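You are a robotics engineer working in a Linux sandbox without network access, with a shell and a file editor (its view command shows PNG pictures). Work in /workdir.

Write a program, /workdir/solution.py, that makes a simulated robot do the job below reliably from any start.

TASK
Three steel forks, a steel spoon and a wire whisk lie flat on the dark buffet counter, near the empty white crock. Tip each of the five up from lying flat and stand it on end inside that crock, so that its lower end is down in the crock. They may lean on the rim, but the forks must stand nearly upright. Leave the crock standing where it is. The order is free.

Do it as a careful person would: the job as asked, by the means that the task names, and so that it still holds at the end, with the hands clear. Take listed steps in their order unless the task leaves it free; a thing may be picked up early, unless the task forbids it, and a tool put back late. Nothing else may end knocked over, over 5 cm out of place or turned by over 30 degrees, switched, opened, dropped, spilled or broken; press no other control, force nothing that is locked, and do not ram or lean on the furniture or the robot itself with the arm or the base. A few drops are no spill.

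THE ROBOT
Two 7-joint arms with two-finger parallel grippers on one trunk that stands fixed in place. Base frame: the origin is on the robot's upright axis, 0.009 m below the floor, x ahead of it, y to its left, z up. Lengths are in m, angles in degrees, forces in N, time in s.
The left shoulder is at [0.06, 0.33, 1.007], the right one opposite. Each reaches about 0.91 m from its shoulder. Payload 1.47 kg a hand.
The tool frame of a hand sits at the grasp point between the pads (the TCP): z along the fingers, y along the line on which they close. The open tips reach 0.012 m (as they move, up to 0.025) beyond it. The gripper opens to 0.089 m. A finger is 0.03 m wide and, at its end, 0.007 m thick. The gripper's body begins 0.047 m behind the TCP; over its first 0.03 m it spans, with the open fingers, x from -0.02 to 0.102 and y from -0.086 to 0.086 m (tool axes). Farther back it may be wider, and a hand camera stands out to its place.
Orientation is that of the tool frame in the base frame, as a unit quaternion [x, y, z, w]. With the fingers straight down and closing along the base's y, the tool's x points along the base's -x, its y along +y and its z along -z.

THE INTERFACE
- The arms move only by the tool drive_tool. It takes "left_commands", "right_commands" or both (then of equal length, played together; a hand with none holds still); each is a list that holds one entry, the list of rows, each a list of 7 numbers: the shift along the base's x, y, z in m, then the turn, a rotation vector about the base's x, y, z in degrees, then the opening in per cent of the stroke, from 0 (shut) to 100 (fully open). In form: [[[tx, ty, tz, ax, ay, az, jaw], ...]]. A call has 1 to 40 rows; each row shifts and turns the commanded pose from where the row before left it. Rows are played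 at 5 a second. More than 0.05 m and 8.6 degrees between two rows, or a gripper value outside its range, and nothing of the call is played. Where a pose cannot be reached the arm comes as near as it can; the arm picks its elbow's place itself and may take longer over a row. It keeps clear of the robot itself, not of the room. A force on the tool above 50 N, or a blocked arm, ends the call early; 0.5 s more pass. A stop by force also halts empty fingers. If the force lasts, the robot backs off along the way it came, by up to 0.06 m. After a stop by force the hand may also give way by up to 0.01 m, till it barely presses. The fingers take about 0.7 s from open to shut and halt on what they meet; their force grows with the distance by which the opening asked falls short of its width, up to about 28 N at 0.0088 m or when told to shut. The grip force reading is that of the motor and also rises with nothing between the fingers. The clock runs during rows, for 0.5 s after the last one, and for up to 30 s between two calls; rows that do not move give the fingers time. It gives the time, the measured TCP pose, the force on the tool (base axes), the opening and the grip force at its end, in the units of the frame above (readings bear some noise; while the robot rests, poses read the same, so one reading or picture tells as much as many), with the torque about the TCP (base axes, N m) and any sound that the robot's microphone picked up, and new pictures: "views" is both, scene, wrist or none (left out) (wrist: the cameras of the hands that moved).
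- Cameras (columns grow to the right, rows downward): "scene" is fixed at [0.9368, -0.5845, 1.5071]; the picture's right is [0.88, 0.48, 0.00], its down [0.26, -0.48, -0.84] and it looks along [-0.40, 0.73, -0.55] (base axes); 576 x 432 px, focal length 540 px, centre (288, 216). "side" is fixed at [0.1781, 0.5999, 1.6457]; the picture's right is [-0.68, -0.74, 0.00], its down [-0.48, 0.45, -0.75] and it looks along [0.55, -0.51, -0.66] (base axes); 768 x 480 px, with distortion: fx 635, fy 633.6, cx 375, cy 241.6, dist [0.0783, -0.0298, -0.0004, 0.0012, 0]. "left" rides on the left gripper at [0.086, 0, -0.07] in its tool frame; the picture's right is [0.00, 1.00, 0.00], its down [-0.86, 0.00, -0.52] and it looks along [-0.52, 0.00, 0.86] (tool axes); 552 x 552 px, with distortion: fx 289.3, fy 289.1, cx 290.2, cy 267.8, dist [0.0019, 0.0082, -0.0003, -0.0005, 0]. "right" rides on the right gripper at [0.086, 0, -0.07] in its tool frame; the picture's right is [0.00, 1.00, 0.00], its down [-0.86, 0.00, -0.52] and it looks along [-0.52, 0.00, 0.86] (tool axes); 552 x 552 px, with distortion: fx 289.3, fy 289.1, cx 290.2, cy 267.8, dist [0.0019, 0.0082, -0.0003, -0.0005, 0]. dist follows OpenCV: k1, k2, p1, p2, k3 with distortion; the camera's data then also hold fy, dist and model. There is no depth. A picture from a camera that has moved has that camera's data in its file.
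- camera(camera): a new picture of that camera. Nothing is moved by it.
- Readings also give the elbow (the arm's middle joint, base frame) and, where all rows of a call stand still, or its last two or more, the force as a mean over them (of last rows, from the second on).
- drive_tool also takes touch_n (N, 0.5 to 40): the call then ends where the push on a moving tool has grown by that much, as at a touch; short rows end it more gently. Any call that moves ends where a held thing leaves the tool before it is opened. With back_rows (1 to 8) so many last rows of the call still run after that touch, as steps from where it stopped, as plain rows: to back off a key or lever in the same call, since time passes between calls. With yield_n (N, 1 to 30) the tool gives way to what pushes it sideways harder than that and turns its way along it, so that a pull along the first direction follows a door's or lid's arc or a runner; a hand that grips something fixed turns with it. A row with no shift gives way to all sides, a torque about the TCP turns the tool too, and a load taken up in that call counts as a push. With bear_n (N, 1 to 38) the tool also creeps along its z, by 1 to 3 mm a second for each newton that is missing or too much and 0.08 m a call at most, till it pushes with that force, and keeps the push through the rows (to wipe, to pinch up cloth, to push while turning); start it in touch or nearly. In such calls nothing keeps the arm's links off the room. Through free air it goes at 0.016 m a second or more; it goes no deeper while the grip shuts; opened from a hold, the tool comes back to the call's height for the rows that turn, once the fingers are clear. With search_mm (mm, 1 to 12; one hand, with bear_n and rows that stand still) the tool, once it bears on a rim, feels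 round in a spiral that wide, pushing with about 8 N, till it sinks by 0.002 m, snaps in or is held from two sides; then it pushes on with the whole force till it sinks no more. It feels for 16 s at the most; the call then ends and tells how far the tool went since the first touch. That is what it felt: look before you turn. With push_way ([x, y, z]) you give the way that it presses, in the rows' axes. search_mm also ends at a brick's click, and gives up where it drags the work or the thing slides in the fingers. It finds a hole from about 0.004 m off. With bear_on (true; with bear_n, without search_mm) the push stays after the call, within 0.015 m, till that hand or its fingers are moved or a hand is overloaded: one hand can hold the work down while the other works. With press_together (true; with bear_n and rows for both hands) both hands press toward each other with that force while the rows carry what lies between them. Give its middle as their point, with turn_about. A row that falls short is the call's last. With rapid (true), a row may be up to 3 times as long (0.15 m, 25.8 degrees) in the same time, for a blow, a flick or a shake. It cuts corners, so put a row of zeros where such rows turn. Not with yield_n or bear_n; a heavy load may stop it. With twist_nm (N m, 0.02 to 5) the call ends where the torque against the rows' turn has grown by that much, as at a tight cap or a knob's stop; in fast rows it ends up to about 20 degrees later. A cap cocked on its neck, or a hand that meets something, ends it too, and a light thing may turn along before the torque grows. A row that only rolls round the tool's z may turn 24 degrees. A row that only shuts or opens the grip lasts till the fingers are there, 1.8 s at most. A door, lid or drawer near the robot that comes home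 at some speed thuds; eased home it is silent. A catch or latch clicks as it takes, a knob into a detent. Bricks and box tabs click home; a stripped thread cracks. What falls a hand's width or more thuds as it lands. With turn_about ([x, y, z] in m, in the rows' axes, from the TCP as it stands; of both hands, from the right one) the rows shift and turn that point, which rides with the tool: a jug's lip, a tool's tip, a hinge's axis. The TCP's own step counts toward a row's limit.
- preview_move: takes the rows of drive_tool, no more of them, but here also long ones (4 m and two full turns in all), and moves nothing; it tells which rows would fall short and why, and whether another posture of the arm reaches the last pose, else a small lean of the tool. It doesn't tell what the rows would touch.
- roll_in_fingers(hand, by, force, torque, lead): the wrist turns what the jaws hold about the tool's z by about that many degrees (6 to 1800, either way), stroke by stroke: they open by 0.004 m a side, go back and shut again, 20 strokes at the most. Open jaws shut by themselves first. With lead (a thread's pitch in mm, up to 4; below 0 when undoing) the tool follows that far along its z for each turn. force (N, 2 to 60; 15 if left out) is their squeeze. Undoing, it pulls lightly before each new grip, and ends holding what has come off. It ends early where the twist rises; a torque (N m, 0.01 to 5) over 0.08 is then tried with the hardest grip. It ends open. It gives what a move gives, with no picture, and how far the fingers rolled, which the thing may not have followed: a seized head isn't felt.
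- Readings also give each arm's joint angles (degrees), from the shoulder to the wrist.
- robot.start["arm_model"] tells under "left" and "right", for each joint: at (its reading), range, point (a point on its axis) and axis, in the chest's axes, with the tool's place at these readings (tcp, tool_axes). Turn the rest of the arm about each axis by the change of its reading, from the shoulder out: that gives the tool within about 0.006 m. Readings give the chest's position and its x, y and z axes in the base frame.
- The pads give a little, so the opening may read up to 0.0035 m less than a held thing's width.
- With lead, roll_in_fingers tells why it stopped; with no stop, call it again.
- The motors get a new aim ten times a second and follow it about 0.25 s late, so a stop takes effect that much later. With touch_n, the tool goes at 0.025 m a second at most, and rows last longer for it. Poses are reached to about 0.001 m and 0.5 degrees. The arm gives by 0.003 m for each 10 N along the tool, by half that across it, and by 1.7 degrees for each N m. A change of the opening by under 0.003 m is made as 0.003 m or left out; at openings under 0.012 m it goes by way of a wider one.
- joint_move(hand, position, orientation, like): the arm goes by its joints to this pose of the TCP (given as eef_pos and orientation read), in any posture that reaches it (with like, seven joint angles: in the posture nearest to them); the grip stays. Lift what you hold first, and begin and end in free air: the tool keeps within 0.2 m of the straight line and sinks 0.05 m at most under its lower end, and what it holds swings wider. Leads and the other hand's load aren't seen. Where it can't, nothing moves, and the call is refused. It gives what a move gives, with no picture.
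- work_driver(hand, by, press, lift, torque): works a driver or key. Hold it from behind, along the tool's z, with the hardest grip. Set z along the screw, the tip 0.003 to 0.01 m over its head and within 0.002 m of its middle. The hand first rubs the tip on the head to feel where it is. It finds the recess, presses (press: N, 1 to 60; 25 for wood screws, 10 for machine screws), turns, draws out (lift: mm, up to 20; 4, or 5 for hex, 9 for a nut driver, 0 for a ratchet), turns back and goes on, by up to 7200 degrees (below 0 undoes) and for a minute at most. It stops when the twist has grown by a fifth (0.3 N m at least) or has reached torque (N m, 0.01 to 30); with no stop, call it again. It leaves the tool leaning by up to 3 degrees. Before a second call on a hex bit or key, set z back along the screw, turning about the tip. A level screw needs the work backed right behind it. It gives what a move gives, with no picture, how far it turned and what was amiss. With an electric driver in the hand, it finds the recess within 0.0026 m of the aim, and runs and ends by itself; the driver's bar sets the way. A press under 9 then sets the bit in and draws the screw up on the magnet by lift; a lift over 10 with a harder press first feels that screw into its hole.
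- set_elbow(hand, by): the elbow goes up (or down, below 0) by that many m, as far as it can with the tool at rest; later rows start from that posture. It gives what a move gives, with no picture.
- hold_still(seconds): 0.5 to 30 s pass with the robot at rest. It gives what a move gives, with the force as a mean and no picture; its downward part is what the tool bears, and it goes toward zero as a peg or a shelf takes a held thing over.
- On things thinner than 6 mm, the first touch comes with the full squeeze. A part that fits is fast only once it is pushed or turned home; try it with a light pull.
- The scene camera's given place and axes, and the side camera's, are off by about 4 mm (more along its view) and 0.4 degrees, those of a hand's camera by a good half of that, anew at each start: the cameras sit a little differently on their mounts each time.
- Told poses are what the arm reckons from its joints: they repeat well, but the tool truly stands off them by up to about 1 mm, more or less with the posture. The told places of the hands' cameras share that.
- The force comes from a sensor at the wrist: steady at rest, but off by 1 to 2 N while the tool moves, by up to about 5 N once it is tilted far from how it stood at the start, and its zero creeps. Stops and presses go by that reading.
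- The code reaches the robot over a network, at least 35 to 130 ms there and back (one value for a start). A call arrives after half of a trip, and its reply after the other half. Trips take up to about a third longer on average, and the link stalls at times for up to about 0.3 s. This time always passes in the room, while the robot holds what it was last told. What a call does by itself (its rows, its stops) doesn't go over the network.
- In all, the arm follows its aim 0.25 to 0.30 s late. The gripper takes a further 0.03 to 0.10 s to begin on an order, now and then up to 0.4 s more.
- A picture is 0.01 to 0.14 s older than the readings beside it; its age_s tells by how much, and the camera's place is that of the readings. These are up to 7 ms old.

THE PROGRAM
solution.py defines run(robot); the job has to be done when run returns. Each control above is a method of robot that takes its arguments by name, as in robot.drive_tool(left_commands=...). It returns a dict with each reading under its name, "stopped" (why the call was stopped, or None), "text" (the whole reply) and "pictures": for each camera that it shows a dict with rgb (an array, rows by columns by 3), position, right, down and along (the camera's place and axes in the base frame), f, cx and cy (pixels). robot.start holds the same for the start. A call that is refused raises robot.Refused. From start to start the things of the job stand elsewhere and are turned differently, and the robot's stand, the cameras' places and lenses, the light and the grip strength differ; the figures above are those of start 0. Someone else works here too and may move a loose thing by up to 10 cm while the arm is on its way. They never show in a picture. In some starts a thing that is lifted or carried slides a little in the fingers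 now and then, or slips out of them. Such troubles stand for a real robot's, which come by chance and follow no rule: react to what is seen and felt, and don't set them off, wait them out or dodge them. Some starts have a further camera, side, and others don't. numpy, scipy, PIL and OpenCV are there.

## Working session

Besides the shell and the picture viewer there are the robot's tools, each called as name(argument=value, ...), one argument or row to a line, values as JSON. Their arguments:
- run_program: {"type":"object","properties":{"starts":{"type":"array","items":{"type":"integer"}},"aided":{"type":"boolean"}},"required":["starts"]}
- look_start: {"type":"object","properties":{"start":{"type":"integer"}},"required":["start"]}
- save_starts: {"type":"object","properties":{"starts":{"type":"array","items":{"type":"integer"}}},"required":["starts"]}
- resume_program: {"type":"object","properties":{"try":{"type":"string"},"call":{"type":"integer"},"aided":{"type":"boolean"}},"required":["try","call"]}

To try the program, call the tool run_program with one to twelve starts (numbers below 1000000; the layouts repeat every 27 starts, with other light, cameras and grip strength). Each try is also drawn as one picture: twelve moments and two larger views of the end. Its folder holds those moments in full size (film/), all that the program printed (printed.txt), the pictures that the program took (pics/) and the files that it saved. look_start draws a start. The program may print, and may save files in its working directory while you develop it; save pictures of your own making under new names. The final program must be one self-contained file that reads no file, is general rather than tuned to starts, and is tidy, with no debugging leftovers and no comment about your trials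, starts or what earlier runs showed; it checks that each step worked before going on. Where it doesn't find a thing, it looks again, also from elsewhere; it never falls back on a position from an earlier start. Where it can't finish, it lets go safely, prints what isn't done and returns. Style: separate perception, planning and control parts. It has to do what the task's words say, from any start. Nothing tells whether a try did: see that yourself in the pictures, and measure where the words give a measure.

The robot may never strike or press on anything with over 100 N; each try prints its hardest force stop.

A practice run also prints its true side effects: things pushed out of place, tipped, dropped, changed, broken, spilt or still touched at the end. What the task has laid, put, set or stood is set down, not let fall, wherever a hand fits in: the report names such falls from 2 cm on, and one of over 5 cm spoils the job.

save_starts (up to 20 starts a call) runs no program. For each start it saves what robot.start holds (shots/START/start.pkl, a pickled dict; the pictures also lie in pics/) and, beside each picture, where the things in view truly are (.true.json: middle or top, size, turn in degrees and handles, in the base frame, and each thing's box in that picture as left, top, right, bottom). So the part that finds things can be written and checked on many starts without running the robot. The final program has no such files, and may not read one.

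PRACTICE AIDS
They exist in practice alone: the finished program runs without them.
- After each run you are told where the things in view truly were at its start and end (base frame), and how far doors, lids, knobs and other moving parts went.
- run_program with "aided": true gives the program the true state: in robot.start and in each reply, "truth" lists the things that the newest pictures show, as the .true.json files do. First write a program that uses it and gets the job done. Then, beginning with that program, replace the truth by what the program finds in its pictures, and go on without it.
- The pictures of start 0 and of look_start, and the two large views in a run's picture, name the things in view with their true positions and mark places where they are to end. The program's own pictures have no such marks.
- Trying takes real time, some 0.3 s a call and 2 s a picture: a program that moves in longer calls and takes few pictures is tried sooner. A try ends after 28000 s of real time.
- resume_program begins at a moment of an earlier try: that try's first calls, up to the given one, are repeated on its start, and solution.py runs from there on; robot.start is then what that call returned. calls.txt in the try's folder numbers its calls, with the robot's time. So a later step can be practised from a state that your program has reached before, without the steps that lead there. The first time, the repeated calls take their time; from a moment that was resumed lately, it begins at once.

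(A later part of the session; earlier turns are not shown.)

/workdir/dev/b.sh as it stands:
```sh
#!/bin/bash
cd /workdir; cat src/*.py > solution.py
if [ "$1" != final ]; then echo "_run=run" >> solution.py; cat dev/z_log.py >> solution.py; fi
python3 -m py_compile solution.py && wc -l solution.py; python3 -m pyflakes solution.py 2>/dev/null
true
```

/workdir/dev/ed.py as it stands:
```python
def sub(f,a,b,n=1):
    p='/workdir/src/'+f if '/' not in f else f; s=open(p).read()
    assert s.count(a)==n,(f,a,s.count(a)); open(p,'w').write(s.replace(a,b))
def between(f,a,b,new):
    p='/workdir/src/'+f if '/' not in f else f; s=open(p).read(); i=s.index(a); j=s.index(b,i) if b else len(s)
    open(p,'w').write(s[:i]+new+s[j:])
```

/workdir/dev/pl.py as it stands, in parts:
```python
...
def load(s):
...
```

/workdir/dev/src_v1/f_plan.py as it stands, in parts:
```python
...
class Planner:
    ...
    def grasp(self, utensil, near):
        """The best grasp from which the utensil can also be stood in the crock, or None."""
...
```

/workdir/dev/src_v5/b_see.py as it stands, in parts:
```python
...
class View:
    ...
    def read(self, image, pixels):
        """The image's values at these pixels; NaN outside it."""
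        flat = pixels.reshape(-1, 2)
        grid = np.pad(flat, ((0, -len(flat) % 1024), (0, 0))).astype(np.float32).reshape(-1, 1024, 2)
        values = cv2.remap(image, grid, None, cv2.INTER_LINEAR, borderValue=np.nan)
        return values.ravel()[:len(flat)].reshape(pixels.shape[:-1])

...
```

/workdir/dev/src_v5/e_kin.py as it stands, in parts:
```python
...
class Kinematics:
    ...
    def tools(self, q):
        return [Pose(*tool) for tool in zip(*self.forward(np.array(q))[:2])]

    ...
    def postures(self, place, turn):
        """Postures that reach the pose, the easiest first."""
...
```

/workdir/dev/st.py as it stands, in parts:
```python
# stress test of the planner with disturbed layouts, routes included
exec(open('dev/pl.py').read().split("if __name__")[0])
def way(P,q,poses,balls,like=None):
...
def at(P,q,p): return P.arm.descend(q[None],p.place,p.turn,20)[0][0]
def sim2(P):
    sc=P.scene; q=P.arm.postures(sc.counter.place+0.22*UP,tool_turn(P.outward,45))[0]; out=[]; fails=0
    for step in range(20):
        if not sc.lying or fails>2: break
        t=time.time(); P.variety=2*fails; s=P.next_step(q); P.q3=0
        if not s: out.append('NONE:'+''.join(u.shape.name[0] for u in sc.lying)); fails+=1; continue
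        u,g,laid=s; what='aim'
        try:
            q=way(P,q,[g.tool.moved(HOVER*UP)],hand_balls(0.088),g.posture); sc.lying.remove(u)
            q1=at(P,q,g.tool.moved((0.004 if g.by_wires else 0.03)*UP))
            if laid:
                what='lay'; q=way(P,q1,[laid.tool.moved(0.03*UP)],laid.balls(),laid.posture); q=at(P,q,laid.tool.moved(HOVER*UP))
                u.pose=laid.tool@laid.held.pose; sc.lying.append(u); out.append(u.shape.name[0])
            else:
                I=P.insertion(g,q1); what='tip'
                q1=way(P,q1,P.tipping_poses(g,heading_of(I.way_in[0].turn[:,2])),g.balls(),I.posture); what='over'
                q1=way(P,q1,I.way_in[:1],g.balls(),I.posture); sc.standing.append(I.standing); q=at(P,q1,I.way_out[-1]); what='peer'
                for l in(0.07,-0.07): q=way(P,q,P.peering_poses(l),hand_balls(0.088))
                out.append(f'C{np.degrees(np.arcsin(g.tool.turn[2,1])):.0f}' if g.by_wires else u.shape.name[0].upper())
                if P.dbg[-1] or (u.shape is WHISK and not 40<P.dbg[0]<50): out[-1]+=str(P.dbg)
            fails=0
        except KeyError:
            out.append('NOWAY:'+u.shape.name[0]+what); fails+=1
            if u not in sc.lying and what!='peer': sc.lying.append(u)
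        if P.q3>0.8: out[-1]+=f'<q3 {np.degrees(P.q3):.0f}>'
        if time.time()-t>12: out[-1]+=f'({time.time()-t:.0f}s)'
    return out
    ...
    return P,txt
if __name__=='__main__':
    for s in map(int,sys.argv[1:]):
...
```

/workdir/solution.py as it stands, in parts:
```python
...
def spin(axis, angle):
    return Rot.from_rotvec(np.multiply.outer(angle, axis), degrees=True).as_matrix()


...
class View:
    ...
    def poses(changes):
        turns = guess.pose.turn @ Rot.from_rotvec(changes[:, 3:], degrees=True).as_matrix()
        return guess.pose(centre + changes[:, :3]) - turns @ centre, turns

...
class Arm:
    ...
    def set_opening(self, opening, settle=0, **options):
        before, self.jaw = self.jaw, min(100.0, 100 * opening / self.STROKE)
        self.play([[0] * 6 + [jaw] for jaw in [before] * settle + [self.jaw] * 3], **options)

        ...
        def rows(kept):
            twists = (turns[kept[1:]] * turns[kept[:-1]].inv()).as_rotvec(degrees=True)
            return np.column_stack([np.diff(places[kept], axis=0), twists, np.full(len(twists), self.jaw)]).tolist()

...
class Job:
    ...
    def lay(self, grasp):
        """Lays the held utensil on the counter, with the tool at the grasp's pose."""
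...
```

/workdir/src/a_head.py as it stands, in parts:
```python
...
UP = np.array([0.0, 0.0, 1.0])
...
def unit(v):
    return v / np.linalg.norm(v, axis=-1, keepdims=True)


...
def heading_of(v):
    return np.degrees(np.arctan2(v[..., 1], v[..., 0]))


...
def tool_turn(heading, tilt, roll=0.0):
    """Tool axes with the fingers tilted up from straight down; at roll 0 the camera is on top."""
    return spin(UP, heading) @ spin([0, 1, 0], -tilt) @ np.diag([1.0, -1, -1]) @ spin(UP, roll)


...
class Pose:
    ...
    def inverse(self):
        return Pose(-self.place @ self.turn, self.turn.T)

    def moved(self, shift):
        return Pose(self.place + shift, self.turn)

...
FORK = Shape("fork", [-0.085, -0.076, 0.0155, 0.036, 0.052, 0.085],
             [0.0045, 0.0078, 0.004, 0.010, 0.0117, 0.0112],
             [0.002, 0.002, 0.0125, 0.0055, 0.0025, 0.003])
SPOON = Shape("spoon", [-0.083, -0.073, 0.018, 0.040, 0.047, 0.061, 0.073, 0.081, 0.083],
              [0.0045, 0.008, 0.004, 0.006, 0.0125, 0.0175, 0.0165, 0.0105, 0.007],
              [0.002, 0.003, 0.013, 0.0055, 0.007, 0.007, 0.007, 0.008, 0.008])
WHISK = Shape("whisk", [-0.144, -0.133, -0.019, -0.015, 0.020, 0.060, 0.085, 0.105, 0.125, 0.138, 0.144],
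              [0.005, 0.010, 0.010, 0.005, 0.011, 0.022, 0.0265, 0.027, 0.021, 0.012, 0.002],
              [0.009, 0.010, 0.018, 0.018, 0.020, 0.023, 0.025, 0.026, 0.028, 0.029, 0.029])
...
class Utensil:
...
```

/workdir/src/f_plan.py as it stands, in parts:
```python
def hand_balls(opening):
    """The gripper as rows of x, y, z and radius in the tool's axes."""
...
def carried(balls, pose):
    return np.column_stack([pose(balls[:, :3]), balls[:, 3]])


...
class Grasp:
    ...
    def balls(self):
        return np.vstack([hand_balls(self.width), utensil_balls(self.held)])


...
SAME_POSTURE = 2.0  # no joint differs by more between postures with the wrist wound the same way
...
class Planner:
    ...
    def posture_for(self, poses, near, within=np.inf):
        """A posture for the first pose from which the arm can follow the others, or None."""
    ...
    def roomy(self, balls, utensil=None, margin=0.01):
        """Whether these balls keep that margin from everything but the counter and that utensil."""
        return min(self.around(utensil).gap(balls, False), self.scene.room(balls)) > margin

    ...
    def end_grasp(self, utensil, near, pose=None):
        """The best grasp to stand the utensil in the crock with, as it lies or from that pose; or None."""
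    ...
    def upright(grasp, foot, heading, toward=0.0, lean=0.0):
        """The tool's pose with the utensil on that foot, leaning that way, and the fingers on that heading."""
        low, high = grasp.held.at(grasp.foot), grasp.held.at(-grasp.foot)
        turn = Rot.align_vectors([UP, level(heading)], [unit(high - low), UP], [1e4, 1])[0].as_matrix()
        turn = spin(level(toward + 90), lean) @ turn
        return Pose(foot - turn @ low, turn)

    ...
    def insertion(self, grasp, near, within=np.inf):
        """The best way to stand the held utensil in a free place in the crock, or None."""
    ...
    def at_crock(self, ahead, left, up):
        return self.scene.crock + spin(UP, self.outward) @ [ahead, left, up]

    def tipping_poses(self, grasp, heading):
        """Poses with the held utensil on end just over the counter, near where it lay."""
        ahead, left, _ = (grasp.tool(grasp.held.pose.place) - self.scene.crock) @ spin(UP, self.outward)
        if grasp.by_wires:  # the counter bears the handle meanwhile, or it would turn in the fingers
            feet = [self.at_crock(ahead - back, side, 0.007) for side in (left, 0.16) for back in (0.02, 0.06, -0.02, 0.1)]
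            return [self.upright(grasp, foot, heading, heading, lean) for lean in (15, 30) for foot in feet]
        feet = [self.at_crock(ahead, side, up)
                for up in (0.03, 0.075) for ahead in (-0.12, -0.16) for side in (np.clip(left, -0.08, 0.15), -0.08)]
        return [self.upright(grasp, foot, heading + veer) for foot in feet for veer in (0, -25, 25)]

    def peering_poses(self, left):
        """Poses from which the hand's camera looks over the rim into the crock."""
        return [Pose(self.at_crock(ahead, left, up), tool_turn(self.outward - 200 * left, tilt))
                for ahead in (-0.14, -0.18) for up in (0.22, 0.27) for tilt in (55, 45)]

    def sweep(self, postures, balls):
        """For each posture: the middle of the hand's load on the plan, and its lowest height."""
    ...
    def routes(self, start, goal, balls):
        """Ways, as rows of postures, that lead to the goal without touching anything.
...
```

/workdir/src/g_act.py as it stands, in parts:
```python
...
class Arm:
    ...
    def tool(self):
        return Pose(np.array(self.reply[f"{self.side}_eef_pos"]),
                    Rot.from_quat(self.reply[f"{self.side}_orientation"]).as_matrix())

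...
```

```bash
cd /workdir; cat > dev/p.sh <<'EOF'
#!/bin/bash
grep -v '^$' runs/$1*/printed.txt | grep -v -E 'joint|views' | sed 's/ q \[[^]]*\]//; s/stopped in row \([0-9]*\) ([a-z]* hand): the force on.*/TOUCH \1/; s/^ *//' | cut -c1-${2:-170}
EOF
chmod +x dev/p.sh; dev/p.sh 038 | head -90
```

```text
0      > cu [0.811, 0.13, 0.913] y76 t0; wh [0.842, 0.151, 0.995] y21 t74; fo [0.77, 0.14, 0.935] y-14 t98; sp [0.834, 0.099, 0.933] y119 t81; fo [0.415, 0.049, 0.002] y1
2 drive l {} t 483.9 [0.6756, 0.1157, 1.0427] F [0.1, 0.0, -0.7] w 0.0883  
8 drive l {} t 495.3 [0.6626, 0.1001, 1.0677] F [0.0, 0.0, -0.6] w 0.0883  
18 drive l {} t 515.3 [0.5003, -0.0132, 1.0673] F [0.1, 0.4, -0.4] w 0.0883  
# survey crock [0.8153 0.1321 0.8472] edge 0.235 -4 
Looking again: nothing that is left can be taken
28 drive l {} t 534.7 [0.6105, -0.0208, 1.0669] F [0.1, 0.2, -0.4] w 0.0883  
38 drive l {} t 552.8 [0.5005, -0.0142, 1.0671] F [-0.1, 0.1, -0.4] w 0.0883  
# survey crock [0.8153 0.1321 0.8472] edge 0.235 -4 
Looking again: nothing that is left can be taken
50 drive l {} t 577.0 [0.45, 0.3303, 1.277] F [0.0, 0.0, -0.4] w 0.0883  
60 drive l {} t 594.4 [0.4965, -0.0832, 1.0668] F [-0.2, 0.2, -0.3] w 0.0883  
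# survey crock [0.8153 0.1321 0.8472] edge 0.235 -4 
Looking again: nothing that is left can be taken
73 drive l {} t 622.0 [0.4506, 0.33, 1.2771] F [-0.1, 0.2, -0.8] w 0.0883  
83 drive l {} t 639.3 [0.5021, 0.0163, 1.0675] F [-0.1, 0.1, -0.5] w 0.0883  
# survey crock [0.8153 0.1321 0.8472] edge 0.235 -4 
Looking again: nothing that is left can be taken
95 drive l {} t 663.9 [0.4501, 0.3295, 1.2768] F [0.1, -0.1, -0.5] w 0.0883  
105 drive l {} t 682.0 [0.5011, -0.0132, 1.0677] F [-0.1, 0.1, -0.7] w 0.0883  
# survey crock [0.8153 0.1321 0.8472] edge 0.235 -4 
Looking again: nothing that is left can be taken
117 drive l {} t 705.8 [0.45, 0.3292, 1.2776] F [-0.2, -0.2, -0.7] w 0.0883  
127 drive l {} t 724.2 [0.4963, -0.0835, 1.067] F [-0.2, 0.0, -0.8] w 0.0883  
# survey crock [0.8153 0.1321 0.8472] edge 0.235 -4 
Looking again: nothing that is left can be taken
Not done: a fork is not known to stand in the crock
```

```bash
cd /workdir; export OMP_NUM_THREADS=1 OPENBLAS_NUM_THREADS=1; cat > dev/t10.py <<'EOF'
exec(open('dev/st.py').read().split("if __name__==")[0].replace('.split("if __name__")','.split("if __na"+"me__")'))
def landing(P,way,g):
    ends=np.array([(P.scene.counter.inverse()@t)(g.held.at(np.array([g.foot,-g.foot]))) for t in P.arm.tools(way)])
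    foot,rise=ends[:,0],unit(ends[:,1]-ends[:,0])
    return foot[:,0]+unit(rise[:,:2]-[0.1,0])[:,0]*abs(g.foot)*(1+1.2*rise[:,2]**4)
def ev(P,q,p,g,I):
    goal=P.posture_for([p],I.posture,SAME_POSTURE) if P.roomy(carried(g.balls(),p)) else None
    if goal is None: return None
    a,b=next(P.routes(q,goal,g.balls()),None),next(P.routes(goal,I.posture,g.balls()),None)
    if a is None or b is None: return None
    L=landing(P,np.vstack([a,b[::2]]),g); return (0.04-L).clip(0,0.08).mean()/0.08,L
for s in map(int,sys.argv[1:]):
    P=load(s%27); sc=P.scene; R=np.random.default_rng(s); q=P.arm.postures(sc.counter.place+0.22*UP,tool_turn(P.outward,45))[0]
    W=sc.lying[1]; sc.lying=[]
    for shape,left in ((SPOON,-0.12),(WHISK,0),(FORK,-0.04),(FORK,0.04),(FORK,0.12)):
        u=W if shape is WHISK else Utensil(shape,Pose(sc.counter([0.045,left,0]),sc.counter.turn)); g=P.end_grasp(u,q)
        if not g: continue
        q1=at(P,g.posture,g.tool.moved((0.004 if g.by_wires else 0.03)*UP)); I=P.insertion(g,q1); h=heading_of(I.way_in[0].turn[:,2]); t=time.time()
        old=next((e for e in (ev(P,q1,p,g,I) for p in P.tipping_poses(g,h)) if e),None)
        new={}
        if not g.by_wires:
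          for tw in (-100,-50,0,50,100):
            e=ev(P,q1,P.upright(g,P.at_crock(-0.11,np.clip(left,-0.08,0.15) if shape is not WHISK else 0.15,0.03),h,heading_of(sc.counter.turn[:,0])+tw,20),g,I)
            new[tw]=e and round(float(e[0]),2)
        print(s,shape.name[0],P.dbg[:2],'old %.2f'%old[0],np.round(100*old[1][::4]).astype(int),new,'%.0fs'%(time.time()-t),flush=True)
        sc.standing.append(I.standing)
EOF
python dev/t10.py 0 2 4 > /tmp/a & python dev/t10.py 6 8 9; wait; cat /tmp/a
```

```text
6 s [-45, -40] old 0.20 [ 4  6  6  6  5  3 -7 -2  3  7] {-100: 0.0, -50: 0.0, 0: 0.0, 50: 0.0, 100: 0.08} 1s
6 w [47, 40] old 0.43 [ 16  16  14  12   8   3 -16 -11  -8  -6] {-100: 0.21, -50: 0.07, 0: 0.1, 50: 0.06, 100: 0.08} 1s
6 f [125, -50] old 0.34 [ 4  6  7  6  3 -2 -7 -4  1  5] {-100: 0.0, -50: 0.02, 0: 0.1, 50: 0.1, 100: 0.13} 1s
6 f [180, 0] old 0.22 [ 4  6  7  8  7  6 -5 -1  0  3] {-100: 0.01, -50: None, 0: 0.01, 50: 0.0, 100: None} 1s
6 f [-125, 50] old 0.22 [ 4  6  7  8  8  6 -4 -3  0  4] {-100: 0.07, -50: 0.01, 0: 0.06, 50: 0.0, 100: 0.0} 3s
8 s [-45, -40] old 0.16 [ 4  6  7  8  7  6 -4 -1  3  8] {-100: 0.0, -50: None, 0: None, 50: 0.0, 100: 0.01} 0s
8 w [45, -40] old 0.13 [14 15 17 22 28 35 42 46 31 -7] {} 0s
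8 f [125, -50] old 0.35 [ 4  6  6  6  4  1 -9 -6 -1  3] {-100: 0.0, -50: 0.0, 0: 0.0, 50: 0.01, 100: 0.04} 1s
8 f [181, -10] old 0.35 [  4   5   4   3   3   5 -12 -11  -6   2] {-100: 0.0, -50: None, 0: None, 50: 0.0, 100: 0.04} 1s
8 f [-119, 20] old 0.45 [  4   4   3   0  -3  -6 -12  -2   6   8] {-100: 0.42, -50: 0.12, 0: 0.0, 50: None, 100: None} 2s
9 s [-45, -40] old 0.22 [ 4  6  6  6  4  3 -7 -3  2  7] {-100: 0.0, -50: 0.0, 0: 0.0, 50: 0.0, 100: 0.06} 1s
9 w [45, 0] old 0.12 [12 13 15 20 25 32 38 34  7 -7] {} 0s
9 f [125, -50] old 0.36 [ 4  6  7  6  2 -3 -7 -4  1  4] {-100: 0.01, -50: 0.03, 0: 0.1, 50: 0.11, 100: 0.14} 1s
9 f [180, 0] old 0.25 [ 4  6  7  7  7  5 -5 -3 -1  4] {-100: 0.09, -50: None, 0: 0.01, 50: 0.0, 100: 0.07} 1s
9 f [-125, 50] old 0.22 [ 4  6  7  8  7  6 -4 -2  0  4] {-100: 0.06, -50: 0.0, 0: 0.03, 50: 0.0, 100: 0.0} 3s
0 s [-45, -10] old 0.24 [ 4  6  6  6  5  2 -7 -3  2  7] {-100: None, -50: None, 0: 0.0, 50: 0.0, 100: 0.18} 0s
0 w [45, 0] old 0.12 [11 10  9  9 11 17 37 36  8 -6] {} 0s
0 f [180, 0] old 0.31 [ 4  6  6  6  4  1 -7 -4 -1  3] {-100: None, -50: None, 0: None, 50: 0.0, 100: 0.14} 0s
0 f [119, -20] old 0.18 [ 4  6  7  7  6  4 -6 -1  4  7] {-100: 0.0, -50: None, 0: 0.0, 50: 0.0, 100: 0.08} 1s
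0 f [-119, 20] old 0.20 [ 4  6  8  8  8  8 -4 -2  0  5] {-100: 0.05, -50: 0.0, 0: 0.06, 50: 0.0, 100: 0.0} 1s
2 s [-45, -40] old 0.22 [ 4  6  6  6  5  3 -6 -3  2  7] {-100: 0.0, -50: 0.0, 0: 0.0, 50: 0.0, 100: 0.1} 1s
2 w [45, 0] old 0.09 [13 14 16 21 28 36 43 45 32 -6] {} 0s
2 f [125, -50] old 0.24 [ 4  6  7  7  6  4 -7 -4  1  5] {-100: 0.0, -50: 0.0, 0: 0.05, 50: 0.0, 100: 0.05} 1s
2 f [180, 0] old 0.22 [ 4  6  7  8  7  6 -5 -1  0  3] {-100: 0.01, -50: None, 0: 0.01, 50: 0.0, 100: None} 1s
2 f [-125, 50] old 0.22 [ 4  6  7  8  7  6 -4 -3  0  4] {-100: 0.08, -50: 0.01, 0: 0.05, 50: 0.0, 100: 0.0} 3s
4 s [-45, -40] old 0.17 [ 4  6  7  7  7  6 -5 -1  3  8] {-100: 0.0, -50: None, 0: None, 50: 0.0, 100: 0.01} 0s
4 w [45, -50] old 0.14 [13 14 15 19 24 32 40 39  1 -8] {} 0s
4 f [125, -50] old 0.35 [ 4  6  6  6  4  1 -9 -6 -2  3] {-100: 0.0, -50: 0.0, 0: 0.0, 50: 0.0, 100: 0.04} 1s
4 f [-179, -10] old 0.35 [  4   5   4   3   3   5 -12 -11  -6   2] {-100: 0.0, -50: None, 0: 0.01, 50: 0.0, 100: 0.03} 1s
4 f [-134, 20] old 0.42 [  4   4   3   1  -3  -7 -12  -2   6   7] {-100: 0.42, -50: 0.19, 0: 0.01, 50: 0.0, 100: None} 3s
```

```bash
cd /workdir; export OMP_NUM_THREADS=1 OPENBLAS_NUM_THREADS=1; cat > /tmp/e.py <<'EOF'
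exec(open('/workdir/dev/ed.py').read())
f='f_plan.py'
between(f,'    def tipping_poses','    def peering_poses','''    def tipping_poses(self, grasp, heading):
        """Poses with the held utensil on end just over the counter, near where it lay.

        It leans away from the counter's edge, so that it would not topple to the floor.
        """
        ahead, left, _ = (grasp.tool(grasp.held.pose.place) - self.scene.crock) @ spin(UP, self.outward)
        if grasp.by_wires:  # the counter bears the handle meanwhile, or it would turn in the fingers
            feet = [self.at_crock(ahead - back, side, 0.007) for side in (left, 0.16) for back in (0.02, 0.06, -0.02, 0.1)]
            return [self.upright(grasp, foot, heading, heading, lean) for lean in (15, 30) for foot in feet]
        inland = heading_of(self.scene.counter.turn[:, 0])
        choices = itertools.product((0.03, 0.075), (-0.11, -0.15), (np.clip(left, -0.08, 0.15), -0.08),
                                    ((50, 20), (-60, 20), (0, 0)), (0, -25, 25))
        return [self.upright(grasp, self.at_crock(ahead, side, up), heading + veer, inland + aside * np.sign(side + 0.045), lean)
                for up, ahead, side, (aside, lean), veer in choices]

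''')
sub('/workdir/dev/st.py',"hand_balls(0.088),g.posture); sc.lying.remove(u)","hand_balls(g.opening),g.posture); sc.lying.remove(u)")
sub('/workdir/dev/st.py',"            if laid:\n","            if laid and laid.dragged:\n                u.pose=u.pose.moved(laid.tool.place-g.tool.place); sc.lying.append(u); out.append('drag'); q=laid.posture\n            elif laid:\n")
EOF
python /tmp/e.py; cat > dev/z_drop.py <<'EOF'

# ---- practice: let go of a carried utensil now and then, to exercise the recovery ----
_D={'on':False,'left':4}
def _mark(name):
    old=getattr(Job,name)
    def new(self,poses,grasp=None,like=None):
        if 'R' not in _D: _D['R']=np.random.default_rng(int(abs(self.scene.crock[0])*1e7))
        _D['on']=grasp is not None and abs(poses[0](grasp.held.at(0.08))[2]-poses[0](grasp.held.at(-0.08))[2])>0.1; _D['g']=grasp; _D['j']=self
        try: return old(self,poses,grasp,like)
        finally: _D['on']=False
    setattr(Job,name,new)
_mark('travel')
_play=Arm.play
def _p2(self,rows,**o):
    if _D['on'] and _D['left'] and _D['R'].random()<0.3:
        _D['left']-=1; _D['on']=False; g=_D['g']; up=abs(self.tool(g.held.at(0.08))[2]-self.tool(g.held.at(-0.08))[2])>0.1
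        n=int(len(rows)*(_D['R'].uniform(0.1,0.6) if up else _D['R'].uniform(0.4,1)))+1
        s=_play(self,rows[:n],**o)
        if s: return s
        C=_D['j'].scene.counter.inverse()@self.tool; f,t=C(g.held.at(g.foot)),C(g.held.at(-g.foot))
        self.set_opening(self.width+0.02); self.set_opening(self.width)
        T=[(np.round(100*_D['j'].scene.counter.inverse()(x['centre'])).astype(int).tolist(),x['tilt']) for x in _T['t'] if x['name']==g.held.shape.name]
        print('# DROP',g.held.shape.name,'foot',np.round(100*f),'lean %.0f toward %.0f'%(np.degrees(np.arccos(unit(t-f)[2])),heading_of(t-f)),T)
        return 'dropped for practice'
    return _play(self,rows,**o)
Arm.play=_p2
EOF
dev/b.sh; cat dev/z_drop.py >> solution.py; cat dev/g.sh; (python dev/st.py 27 29 31 33 35 37 > /tmp/a & python dev/st.py 28 30 32 34 36 38; wait; cat /tmp/a)
```

```text
1492 solution.py
#!/bin/bash
# g.sh RUN -> compact summary
for d in /workdir/runs/$1*; do echo "== $(basename $d)"; grep -v '^      [0-9]' $d/printed.txt | grep -v '^$' | grep -v '^# pick' | grep -v '^# inspect True crock \[0. 0. 0\]' | python3 -c "
import sys,re
out=''
for l in sys.stdin:
    l=l.rstrip()
    if l.startswith('# confirm'):
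        m=re.match(r'# confirm (\[.*?\]) dz (\S+) (\S+), (\[.*?\]) (.*)',l); d=eval(m[1]); last=m[5].split(' | ')[-1]
        out+=' <%d,%d%s dz%s %s %s>'%(d[0],d[1],(',give%d'%d[5] if d[5] else '')+(',g55' if d[3]<70 else ''),m[2],m[3],re.sub(' +',' ',last))
    elif l.startswith(('# survey','# map_scene')):
        out+='\n'+l[2:5]+' '+re.search(r'edge \S+ \S+',l)[0]+' '+' '.join(a+b for a,b in re.findall(r'([wfs]) \[.*?\] \S+ s(\S+)',l))
    else: out+='\n'+l[:${2:-130}]
print(out.strip())
"; done
28 w[10 25]-140 f[ 8 -4]9  s S W f F f F f F
30 w[10 24]16 s[ 11 -18]32  s S C0 f F f F f F
32 w[12 33]-176 f[10 19]63  s S W[20, 20, 10, 55, 0, 0] f F f F f F
34 w[14 26]10 s[ 16 -15]18  s S C0 f F f F f F
36 w[17 12]8 f[ 13 -14]27  s S C0 f F f F f F
38 w[10 15]-18 s[ 10 -15]-4  s S W f F f F f F
27 w[16 27]165 s[  9 -14]-163  s s S C0 f F f F f F
29 w[ 6 24]-88 f[13 12]-117  s S W f F f F f F
31 w[ 9 20]139 f[10 -4]-77  f s S W F f F f F
33 w[18 29]172 f[15 12]-132  s S W f F f F f F
35 w[20 25]98 s[ 21 -13]162  s S w W f F f F f F
37 w[ 7 28]26 s[  7 -14]-141  s S C0 f F f F f F
```

run_program(
  starts=[1030,1031,1032,1034,1035,1047],
  aided=true,
)

```text
start 1030: the program ran to its end; ended at 763 s after 382 calls; force stops 0; side effects: none; picture: runs/039_start1030/film.png
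truly, at the start (base frame, m): fork middle [0.553, -0.325, 0.866], turned 38.0 degrees; fork middle [0.651, -0.214, 0.866], turned -39.0 degrees; fork middle [0.695, -0.16, 0.866], turned -39.0 degrees; spoon middle [0.647, -0.417, 0.867], turned 146.0 degrees; cutlery crock middle [0.791, -0.328, 0.927], turned -39.0 degrees; whisk middle [0.807, -0.125, 0.886], turned -48.0 degrees; serving tongs middle [0.341, -0.534, 0.903], turned -125.0 degrees
truly, at the end (base frame, m): fork middle [0.566, -0.281, 0.865], turned -40.0 degrees; fork middle [0.836, -0.389, 0.949], turned -54.0 degrees; fork middle [0.692, -0.16, 0.866], turned -34.0 degrees; spoon middle [0.763, -0.214, 0.868], turned -123.0 degrees; cutlery crock middle [0.803, -0.325, 0.927], turned -44.0 degrees; whisk middle [0.729, -0.266, 0.874], turned -161.0 degrees; bread loaf middle [0.47, -0.533, 0.924], turned -126.0 degrees; serving tongs middle [0.341, -0.534, 0.903], turned -125.0 degrees; apple middle [1.011, 0.286, 1.081], turned -65.0 degrees
truly, parts that move: chafing dish heat dial turns from 0 (shut) to 120 (open) degrees: 0 at the start, 0 to 0 on the way, 0 at the end; chafing dish lid turns from 0 (shut) to 68 (open) degrees: -0 at the start, -0 to -0 on the way, -0 at the end; milk jug lid turns from 0 (shut) to 85 (open) degrees: -0 at the start, -0 to -0 on the way, -0 at the end; cereal-side toaster cancel button slides from 0 (shut) to 2 (open) mm: -0 at the start, -0 to -0 on the way, -0 at the end; cereal-side toaster browning dial turns from 0 (shut) to 250 (open) degrees: 100 at the start, 100 to 100 on the way, 100 at the end; granola dispenser knob turns from 0 (shut) to 360 (open) degrees: -0 at the start, -0 to -0 on the way, -0 at the end; oat rings dispenser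 knob turns from 0 (shut) to 360 (open) degrees: -0 at the start, -0 to -0 on the way, -0 at the end; cereal cabinet drawer slides from 0 (shut) to 400 (open) mm: 0 at the start, 0 to 0 on the way, 0 at the end

start 1031: the program ran to its end; ended at 527 s after 279 calls; force stops 0; side effects: none; picture: runs/039_start1031/film.png
truly, at the start (base frame, m): fork middle [0.622, 0.028, 0.861], turned -6.0 degrees; fork middle [0.629, 0.098, 0.861], turned -6.0 degrees; fork middle [0.728, 0.182, 0.861], turned 39.0 degrees; spoon middle [0.609, -0.086, 0.862], turned -42.0 degrees; cutlery crock middle [0.778, 0.034, 0.922], turned -5.0 degrees; whisk middle [0.727, 0.319, 0.881], turned 167.0 degrees; serving tongs middle [0.543, -0.34, 0.898], turned -92.0 degrees; bread loaf middle [0.651, -0.268, 0.919], turned -93.0 degrees
truly, at the end (base frame, m): fork middle [0.744, 0.009, 0.944], turned 26.0 degrees; fork middle [0.771, 0.076, 0.944], turned -76.0 degrees; fork middle [0.738, 0.047, 0.944], turned -24.0 degrees; spoon middle [0.794, -0.001, 0.942], turned 113.0 degrees; cutlery crock middle [0.778, 0.034, 0.922], turned -5.0 degrees; whisk middle [0.81, 0.057, 1.005], turned 30.0 degrees; serving tongs middle [0.543, -0.34, 0.898], turned -92.0 degrees; bread loaf middle [0.633, -0.443, 0.919], turned -93.0 degrees; bread loaf middle [0.651, -0.268, 0.919], turned -93.0 degrees; bread board middle [0.592, -0.351, 0.869], turned -92.0 degrees
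truly, parts that move: milk jug lid turns from 0 (shut) to 85 (open) degrees: -0 at the start, -0 to -0 on the way, -0 at the end; cereal-side toaster cancel button slides from 0 (shut) to 2 (open) mm: -0 at the start, -0 to -0 on the way, -0 at the end; cereal-side toaster browning dial turns from 0 (shut) to 250 (open) degrees: 100 at the start, 100 to 100 on the way, 100 at the end; granola dispenser knob turns from 0 (shut) to 360 (open) degrees: -0 at the start, -0 to -0 on the way, -0 at the end; oat rings dispenser knob turns from 0 (shut) to 360 (open) degrees: -0 at the start, -0 to -0 on the way, -0 at the end; cereal cabinet drawer slides from 0 (shut) to 400 (open) mm: 0 at the start, 0 to 0 on the way, 0 at the end; corn flakes dispenser knob turns from 0 (shut) to 360 (open) degrees: -0 at the start, -0 to -0 on the way, -0 at the end; cereal-side toaster lever slides from 0 (shut) to 76 (open) mm: -0 at the start, -0 to -0 on the way, -0 at the end

start 1032: the program ran to its end; ended at 1410 s after 743 calls; force stops 0; side effects: none; picture: runs/039_start1032/film.png
truly, at the start (base frame, m): fork middle [0.645, 0.095, 0.852], turned -4.0 degrees; fork middle [0.649, 0.165, 0.852], turned -4.0 degrees; fork middle [0.669, 0.237, 0.852], turned -8.0 degrees; spoon middle [0.636, 0.006, 0.852], turned -4.0 degrees; cutlery crock middle [0.811, 0.13, 0.913], turned 76.0 degrees; whisk middle [0.742, 0.358, 0.872], turned 151.0 degrees; serving tongs middle [0.581, -0.276, 0.888], turned -90.0 degrees; bread loaf middle [0.686, -0.2, 0.909], turned -91.0 degrees; bread board middle [0.63, -0.285, 0.859], turned -90.0 degrees
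truly, at the end (base frame, m): fork middle [0.796, 0.17, 0.935], turned -66.0 degrees; fork middle [0.79, 0.156, 0.929], turned 5.0 degrees; fork middle [0.806, 0.14, 0.92], turned -41.0 degrees; spoon middle [0.793, 0.126, 0.925], turned -27.0 degrees; cutlery crock middle [0.81, 0.129, 0.913], turned 75.0 degrees; whisk middle [0.837, 0.161, 0.995], turned 31.0 degrees; serving tongs middle [0.581, -0.276, 0.888], turned -90.0 degrees; bread loaf middle [0.674, -0.376, 0.909], turned -91.0 degrees; butter portion middle [0.895, -0.502, 1.192], turned -94.0 degrees; bread loaf middle [0.686, -0.2, 0.909], turned -91.0 degrees; bread board middle [0.63, -0.285, 0.859], turned -90.0 degrees; peanut butter portion middle [0.894, -0.562, 1.193], turned -92.0 degrees
truly, parts that move: milk jug lid turns from 0 (shut) to 85 (open) degrees: -0 at the start, -0 to -0 on the way, -0 at the end; cereal-side toaster cancel button slides from 0 (shut) to 2 (open) mm: -0 at the start, -0 to -0 on the way, -0 at the end; cereal-side toaster browning dial turns from 0 (shut) to 250 (open) degrees: 100 at the start, 100 to 100 on the way, 100 at the end; granola dispenser knob turns from 0 (shut) to 360 (open) degrees: -0 at the start, -0 to -0 on the way, -0 at the end; oat rings dispenser knob turns from 0 (shut) to 360 (open) degrees: -0 at the start, -0.5 to -0 on the way, -0.5 at the end; cereal cabinet drawer slides from 0 (shut) to 400 (open) mm: 35.8 at the start, 35.8 to 35.8 on the way, 35.8 at the end; corn flakes dispenser knob turns from 0 (shut) to 360 (open) degrees: -0 at the start, -0 to -0 on the way, -0 at the end; cereal-side toaster lever slides from 0 (shut) to 76 (open) mm: -0 at the start, -0 to -0 on the way, -0 at the end

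start 1034: the program ran to its end; ended at 1128 s after 565 calls; force stops 0; side effects: none; picture: runs/039_start1034/film.png
truly, at the start (base frame, m): fork middle [0.532, -0.383, 0.859], turned 125.0 degrees; crock top [0.701, -0.444, 0.858], turned -47.0 degrees; fork middle [0.577, -0.313, 0.859], turned -47.0 degrees; fork middle [0.718, -0.312, 0.859], turned -44.0 degrees; spoon middle [0.517, -0.505, 0.859], turned -44.0 degrees; cutlery crock middle [0.701, -0.444, 0.92], turned -47.0 degrees; whisk middle [0.79, -0.217, 0.879], turned -73.0 degrees
truly, at the end (base frame, m): fork middle [0.702, -0.451, 0.937], turned 130.0 degrees; fork middle [0.657, -0.429, 0.943], turned 160.0 degrees; fork middle [0.69, -0.454, 0.936], turned 122.0 degrees; spoon middle [0.693, -0.467, 0.93], turned 156.0 degrees; cutlery crock middle [0.697, -0.442, 0.92], turned -53.0 degrees; whisk middle [0.727, -0.429, 0.986], turned 35.0 degrees; apple middle [1.001, 0.134, 1.073], turned -72.0 degrees
truly, parts that move: chafing dish lid turns from 0 (shut) to 68 (open) degrees: -0 at the start, -0 to -0 on the way, -0 at the end; chafing dish heat dial turns from 0 (shut) to 120 (open) degrees: 0 at the start, 0 to 0 on the way, 0 at the end; milk jug lid turns from 0 (shut) to 85 (open) degrees: -0 at the start, -0 to -0 on the way, -0 at the end; cereal-side toaster cancel button slides from 0 (shut) to 2 (open) mm: -0 at the start, -0 to -0 on the way, -0 at the end; cereal-side toaster browning dial turns from 0 (shut) to 250 (open) degrees: 100 at the start, 100 to 100 on the way, 100 at the end; granola dispenser knob turns from 0 (shut) to 360 (open) degrees: -0 at the start, -0 to -0 on the way, -0 at the end; oat rings dispenser knob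 turns from 0 (shut) to 360 (open) degrees: -0 at the start, -0 to -0 on the way, -0 at the end; cereal cabinet drawer slides from 0 (shut) to 400 (open) mm: 0 at the start, 0 to 0 on the way, 0 at the end

start 1035: the program ran to its end; ended at 788 s after 437 calls; force stops 0; side effects: none; picture: runs/039_start1035/film.png
truly, at the start (base frame, m): fork middle [0.623, 0.153, 0.849], turned 18.0 degrees; fork middle [0.618, 0.242, 0.849], turned 6.0 degrees; fork middle [0.611, 0.312, 0.849], turned 6.0 degrees; spoon middle [0.697, 0.038, 0.849], turned 4.0 degrees; cutlery crock middle [0.798, 0.261, 0.91], turned 6.0 degrees; whisk middle [0.651, 0.417, 0.869], turned 6.0 degrees
truly, at the end (base frame, m): fork middle [0.785, 0.302, 0.932], turned -53.0 degrees; fork middle [0.787, 0.173, 0.849], turned 129.0 degrees; fork middle [0.763, 0.271, 0.932], turned -24.0 degrees; spoon middle [0.794, 0.242, 0.924], turned 3.0 degrees; cutlery crock middle [0.805, 0.265, 0.91], turned 1.0 degrees; whisk middle [0.833, 0.279, 0.973], turned 46.0 degrees; serving tongs middle [0.624, -0.204, 0.885], turned -80.0 degrees; bread loaf middle [0.732, -0.287, 0.906], turned -81.0 degrees; bread loaf middle [0.715, -0.112, 0.906], turned -81.0 degrees; bread board middle [0.674, -0.204, 0.856], turned -80.0 degrees
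truly, parts that move: milk jug lid turns from 0 (shut) to 85 (open) degrees: -0 at the start, -0 to -0 on the way, -0 at the end; cereal-side toaster cancel button slides from 0 (shut) to 2 (open) mm: -0 at the start, -0 to -0 on the way, -0 at the end; cereal-side toaster browning dial turns from 0 (shut) to 250 (open) degrees: 100 at the start, 100 to 100 on the way, 100 at the end; granola dispenser knob turns from 0 (shut) to 360 (open) degrees: -0 at the start, -0 to -0 on the way, 0 at the end; oat rings dispenser knob turns from 0 (shut) to 360 (open) degrees: -0 at the start, -0 to -0 on the way, -0 at the end; cereal cabinet drawer slides from 0 (shut) to 400 (open) mm: 0 at the start, 0 to 0 on the way, 0 at the end; corn flakes dispenser knob turns from 0 (shut) to 360 (open) degrees: -0 at the start, -0 to -0 on the way, -0 at the end; cereal-side toaster lever slides from 0 (shut) to 76 (open) mm: -0 at the start, -0 to -0 on the way, -0 at the end

start 1047: the program ran to its end; ended at 811 s after 424 calls; force stops 0; side effects: none; picture: runs/039_start1047/film.png
truly, at the start (base frame, m): fork middle [0.631, 0.053, 0.861], turned -4.0 degrees; crock top [0.815, 0.11, 0.861], turned -4.0 degrees; fork middle [0.628, 0.132, 0.861], turned 170.0 degrees; fork middle [0.64, 0.236, 0.861], turned 143.0 degrees; spoon middle [0.622, -0.037, 0.861], turned -4.0 degrees; cutlery crock middle [0.815, 0.11, 0.922], turned -4.0 degrees; whisk middle [0.698, 0.393, 0.881], turned 160.0 degrees; serving tongs middle [0.565, -0.317, 0.898], turned -90.0 degrees; bread loaf middle [0.67, -0.243, 0.919], turned -91.0 degrees
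truly, at the end (base frame, m): fork middle [0.729, -0.052, 0.861], turned 139.0 degrees; fork middle [0.776, 0.12, 0.943], turned -23.0 degrees; fork middle [0.804, 0.151, 0.944], turned -83.0 degrees; spoon middle [0.836, 0.077, 0.942], turned 122.0 degrees; cutlery crock middle [0.815, 0.11, 0.922], turned -4.0 degrees; whisk middle [0.847, 0.133, 1.005], turned 26.0 degrees; serving tongs middle [0.565, -0.317, 0.898], turned -90.0 degrees; bread loaf middle [0.657, -0.418, 0.919], turned -91.0 degrees; bread loaf middle [0.67, -0.243, 0.919], turned -91.0 degrees; butter portion middle [0.878, -0.545, 1.201], turned -95.0 degrees; bread board middle [0.614, -0.327, 0.869], turned -90.0 degrees; peanut butter portion middle [0.876, -0.606, 1.202], turned -93.0 degrees
truly, parts that move: milk jug lid turns from 0 (shut) to 85 (open) degrees: -0 at the start, -0 to -0 on the way, -0 at the end; cereal-side toaster cancel button slides from 0 (shut) to 2 (open) mm: -0 at the start, -0 to -0 on the way, -0 at the end; cereal-side toaster browning dial turns from 0 (shut) to 250 (open) degrees: 100 at the start, 100 to 100 on the way, 100 at the end; granola dispenser knob turns from 0 (shut) to 360 (open) degrees: -0 at the start, -0 to -0 on the way, -0 at the end; oat rings dispenser knob turns from 0 (shut) to 360 (open) degrees: -0 at the start, -0 to -0 on the way, -0 at the end; cereal cabinet drawer slides from 0 (shut) to 400 (open) mm: 0 at the start, 0 to 0 on the way, 0 at the end; corn flakes dispenser knob turns from 0 (shut) to 360 (open) degrees: -0 at the start, -0 to -0 on the way, -0 at the end; cereal-side toaster lever slides from 0 (shut) to 76 (open) mm: -0 at the start, -0 to -0 on the way, -0 at the end
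```

```bash
cd /workdir; dev/g.sh 039 170
```

```text
== 039_start1030
sur edge 0.25 -39 w0.76 f0.88 f0.86 f0.80 s0.79
# DROP spoon foot [16. -6.  3.] lean 20 toward 49 [([18, 4, 1], 0)]
Looking again: dropped for practice
sur edge 0.25 -39 w0.74 s0.87 f0.86 f0.84 f0.80
Looking again: the spoon is no longer where it was
sur edge 0.25 -39 w0.85 f0.86 f0.71 f0.65
# inspect False crock [0. 0. 0] score 0.71 shift [ 7.  3. -1] turn [-0.  5. -1] err [-3  9  6] t86
Looking again: no free place was found in the crock
sur edge 0.25 -39 w0.84 f0.88 f0.82 f0.80 f0.79
# DROP whisk foot [19.  9. 13.] lean 2 toward 5 [([9, -1, 2], 35)]
Looking again: dropped for practice
sur edge 0.25 -39 w0.70 f0.83 f0.82 f0.68 s0.62
Looking again: the spoon is no longer where it was
sur edge 0.25 -39 w0.71 f0.83 f0.82 f0.64 s0.61
Looking again: the spoon is no longer where it was
sur edge 0.25 -39 w0.80 f0.87 f0.75 s0.64 s0.61 <-65,-50,g55 dz15 0.61 s[ 44 -147 79] t174>
Looking again: the spoon is no longer where it was
sur edge 0.25 -39 w0.57 f0.82 f0.81 s0.72
Looking again: the fingers did not come down on the counter
sur edge 0.258 -39 w0.69 f0.89 f0.78 s0.77
Looking again: the fingers did not come down on the counter
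sur edge 0.258 -39 w0.70 f0.82 f0.80 s0.73
Looking again: the spoon is no longer where it was
sur edge 0.258 -39 w0.70 f0.82 f0.81 s0.71
Looking again: the spoon is no longer where it was
sur edge 0.258 -39 w0.69 f0.89 f0.78 s0.71
Looking again: the fingers did not come down on the counter
Not done: a whisk is not known to stand in the crock
Not done: a fork is not known to stand in the crock
Not done: a fork is not known to stand in the crock
Not done: a fork is not known to stand in the crock
== 039_start1031
sur edge 0.225 -7 w0.68 f0.85 f0.81 f0.81 s0.76 <-45,-40 dz0 0.91 s[-1 -2 -1] t81> <47,40,g55 dz-2 0.62 w[-3 -7 -1] t76>
Looking again: the fork did not come up with the fingers
sur edge 0.225 -7 f0.85 f0.82 f0.81
# DROP fork foot [10. -3.  5.] lean 19 toward -50 [([15, -16, 2], 11), ([7, 5, 1], 0), ([16, 15, 1], 0)]
Looking again: dropped for practice
sur edge 0.225 -7 f0.82 f0.81 f0.76 <125,-50 dz1 0.79 f[ 0 -3 -1] t99> <180,0,g55 dz1 0.82 f[ 2 1 -1] t99> <-125,50 dz1 0.83 f[ 0 0 -1] t99>
All five stand in the crock
== 039_start1032
sur edge 0.233 -4 w0.70 f0.88 f0.83 s0.82 f0.80
# DROP spoon foot [12. -5.  5.] lean 19 toward -49 [([20, -15, 1], 0)]
Looking again: dropped for practice
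sur edge 0.233 -4 w0.71 f0.88 f0.83 f0.80 s0.79
# DROP whisk foot [19. 11. 15.] lean 14 toward 46 [([29, 25, 3], 36)]
Looking again: dropped for practice
sur edge 0.233 -4 w0.70 f0.88 f0.83 s0.79 f0.76
# DROP spoon foot [13. 22.  3.] lean 32 toward -100 [([11, 10, 1], 1)]
Looking again: dropped for practice
sur edge 0.233 -4 w0.70 f0.88 f0.78 s0.75 f0.72
Looking again: stopped in row 9 (left hand): the held thing left the tool; the commanded pose is now the measured one
sur edge 0.233 -4 w0.68 f0.88 s0.83 f0.83 f0.76
Looking again: the spoon is no longer where it was
sur edge 0.233 -4 w0.72 f0.82 s0.80 f0.79 f0.78
# DROP spoon foot [18. 10. 14.] lean 12 toward 42 [([29, 15, 1], 171)]
Looking again: dropped for practice
sur edge 0.233 -4 w0.70 f0.83 f0.79 f0.67 f0.64
Looking again: the fingers missed the whisk
sur edge 0.233 -4 w0.67 f0.82 f0.79 f0.78 s0.62
Looking again: the spoon is no longer where it was
sur edge 0.233 -4 w0.71 f0.84 f0.79 f0.71
Looking again: the fingers missed the whisk
sur edge 0.233 -4 w0.69 f0.83 f0.79 f0.67 f0.63
Looking again: stopped in row 6 (left hand): the held thing left the tool; the commanded pose is now the measured one
sur edge 0.233 -4 w0.61 f0.82 f0.78 f0.78 s0.62
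Looking again: the spoon is not seen standing where it was set
sur edge 0.233 -4 w0.64 f0.84 f0.79 f0.67
# inspect False crock [0. 0. 0] score 0.83 shift [ 3. -1. -4] turn [ 0. -1.  1] err [ 0 -2  4] t95 <45,10 dz7 0.63 w[ 1 -8 -4] t78> <125,-50 dz3 0.83 f[-1 -1 -1] t98> <-153,10,g55 dz6 0.68 f[-27 3 9] t116> <172,40,give8 dz6 0.68 f[-14 -8 5] t113>
Looking again: nothing that is left can be taken
sur edge 0.233 -4 
Looking again: nothing that is left can be taken
sur edge 0.233 -4 
Looking again: nothing that is left can be taken
sur edge 0.233 -4 
Looking again: nothing that is left can be taken
sur edge 0.233 -4 
Looking again: nothing that is left can be taken
sur edge 0.233 -4 
Looking again: nothing that is left can be taken
Not done: a spoon is not known to stand in the crock
== 039_start1034
sur edge 0.247 -46 w0.67 s0.86 f0.84 f0.80 f0.75
# DROP spoon foot [14. -1.  3.] lean 46 toward -117 [([14, -14, 1], 6)]
Looking again: dropped for practice
sur edge 0.247 -46 w0.68 f0.80 s0.79 f0.76 f0.68 <-45,-40 dz2 0.89 s[ 0 0 -2] t81>
# DROP whisk foot [ 5. 25.  1.] lean 51 toward -22 [([17, 19, 3], 0)]
Looking again: dropped for practice
sur edge 0.247 -46 w0.70 f0.84 f0.78 f0.75
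# DROP whisk foot [13. 17.  1.] lean 21 toward 42 [([22, 32, 1], 143)]
Looking again: dropped for practice
sur edge 0.247 -46 w0.83 f0.83 f0.80 f0.79
# inspect False crock [0. 0. 0] score 0.61 shift [-3.  0.  0] turn [-0. -3. -1] err [-8 12 -4] t84
# DROP whisk foot [25.  2. 15.] lean 2 toward 81 [([23, 4, 15], 74)]
Looking again: dropped for practice
sur edge 0.247 -46 f0.87 f0.74 f0.67
Looking again: the fork is not seen standing where it was set
sur edge 0.247 -46 f0.73 f0.66
# inspect False crock [-3.5  1.7 -0. ] score 0.00 shift [-0.  0. -0] turn [0. 0. 0] err [-3  2  1] t88 <-91,-50 dz-5 0.7 f[ 8 -17 4] t64>
Looking again: the way into the crock is blocked
sur edge 0.244 -46 f0.67 <170,-10,give4 dz3 0.62 f[ 1 1 -3] t89>
Looking again: nothing that is left can be taken
sur edge 0.244 -46 
Looking again: nothing that is left can be taken
sur edge 0.244 -46 
Looking again: nothing that is left can be taken
sur edge 0.244 -46 
Looking again: nothing that is left can be taken
sur edge 0.244 -46 
Looking again: nothing that is left can be taken
sur edge 0.244 -46 
Looking again: nothing that is left can be taken
Not done: a whisk is not known to stand in the crock
Not done: a fork is not known to stand in the crock
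== 039_start1035
sur edge 0.248 6 w0.80 s0.87 f0.86 f0.82 f0.79
Looking again: the spoon is no longer where it was
sur edge 0.25 6 w0.80 s0.89 f0.86 f0.84 f0.80 <-45,-40 dz-2 0.83 s[ 1 -3 -2] t82>
# DROP whisk foot [ 3. 19.  1.] lean 44 toward -4 [([16, 12, 1], 172)]
Looking again: dropped for practice
sur edge 0.25 6 w0.78 f0.86 f0.84 f0.81
# DROP whisk foot [24.  9. 13.] lean 5 toward -20 [([16, 10, 2], 72)]
Looking again: dropped for practice
sur edge 0.25 6 w0.60 f0.87 f0.86 f0.79
Looking again: the fingers came down on something
sur edge 0.255 6 w0.69 f0.82 f0.81 f0.80
Looking again: the fingers came down on something
sur edge 0.255 6 w0.63 f0.84 f0.81 f0.78
Looking again: the fingers came down on something
sur edge 0.255 6 w0.71 f0.87 f0.86 f0.79 <47,40,g55 dz-5 0.62 w[-7 1 -5] t84> <125,-50 dz-1 0.78 f[ 0 -2 -2] t99>
# DROP fork foot [14.  2.  3.] lean 31 toward -82 [([24, 5, 9], 99), ([23, -8, 1], 125), ([7, 8, 1], 0)]
Looking again: dropped for practice
sur edge 0.258 6 f0.86 f0.71 <180,0 dz-1 0.66 f[ 3 0 -1] t100>
Looking again: the fork is no longer where it was
sur edge 0.258 6 f0.72
Looking again: the fork is no longer where it was
sur edge 0.258 6 f0.71
Looking again: the fork is no longer where it was
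sur edge 0.258 6 f0.73
Looking again: the fork is no longer where it was
sur edge 0.258 6 f0.72
Looking again: the fork is no longer where it was
sur edge 0.258 6 f0.70
Looking again: nothing that is left can be taken
Not done: a fork is not known to stand in the crock
== 039_start1047
sur edge 0.25 -4 w0.70 f0.87 s0.85 f0.81 f0.76
# DROP spoon foot [12. -4.  3.] lean 22 toward -62 [([19, -15, 0], 0)]
Looking again: dropped for practice
sur edge 0.25 -4 w0.71 f0.86 f0.82 s0.80 f0.77 <-45,-40 dz1 0.91 s[ 0 -1 1] t82> <47,40,g55 dz-1 0.6 w[ 0 -4 1] t75>
# DROP fork foot [13. -4.  3.] lean 23 toward -64 [([17, -16, 0], 125), ([6, 2, 0], 0), ([6, 12, 0], 0)]
Looking again: dropped for practice
sur edge 0.25 -4 f0.76 f0.73
# DROP fork foot [17.  7. 10.] lean 15 toward 53 [([17, -16, 0], 125), ([6, 2, 0], 0), ([17, 19, 0], 0)]
Looking again: dropped for practice
sur edge 0.25 -4 f0.87 f0.73 <125,-50 dz-2 0.78 f[ 2 -2 1] t100> <180,0 dz-1 0.89 f[2 1 2] t101>
Looking again: nothing that is left can be taken
sur edge 0.25 -4 
Looking again: nothing that is left can be taken
sur edge 0.25 -4 
Looking again: nothing that is left can be taken
sur edge 0.25 -4 
Looking again: nothing that is left can be taken
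sur edge 0.25 -4 
Looking again: nothing that is left can be taken
sur edge 0.25 -4 
Looking again: nothing that is left can be taken
Not done: a fork is not known to stand in the crock
```

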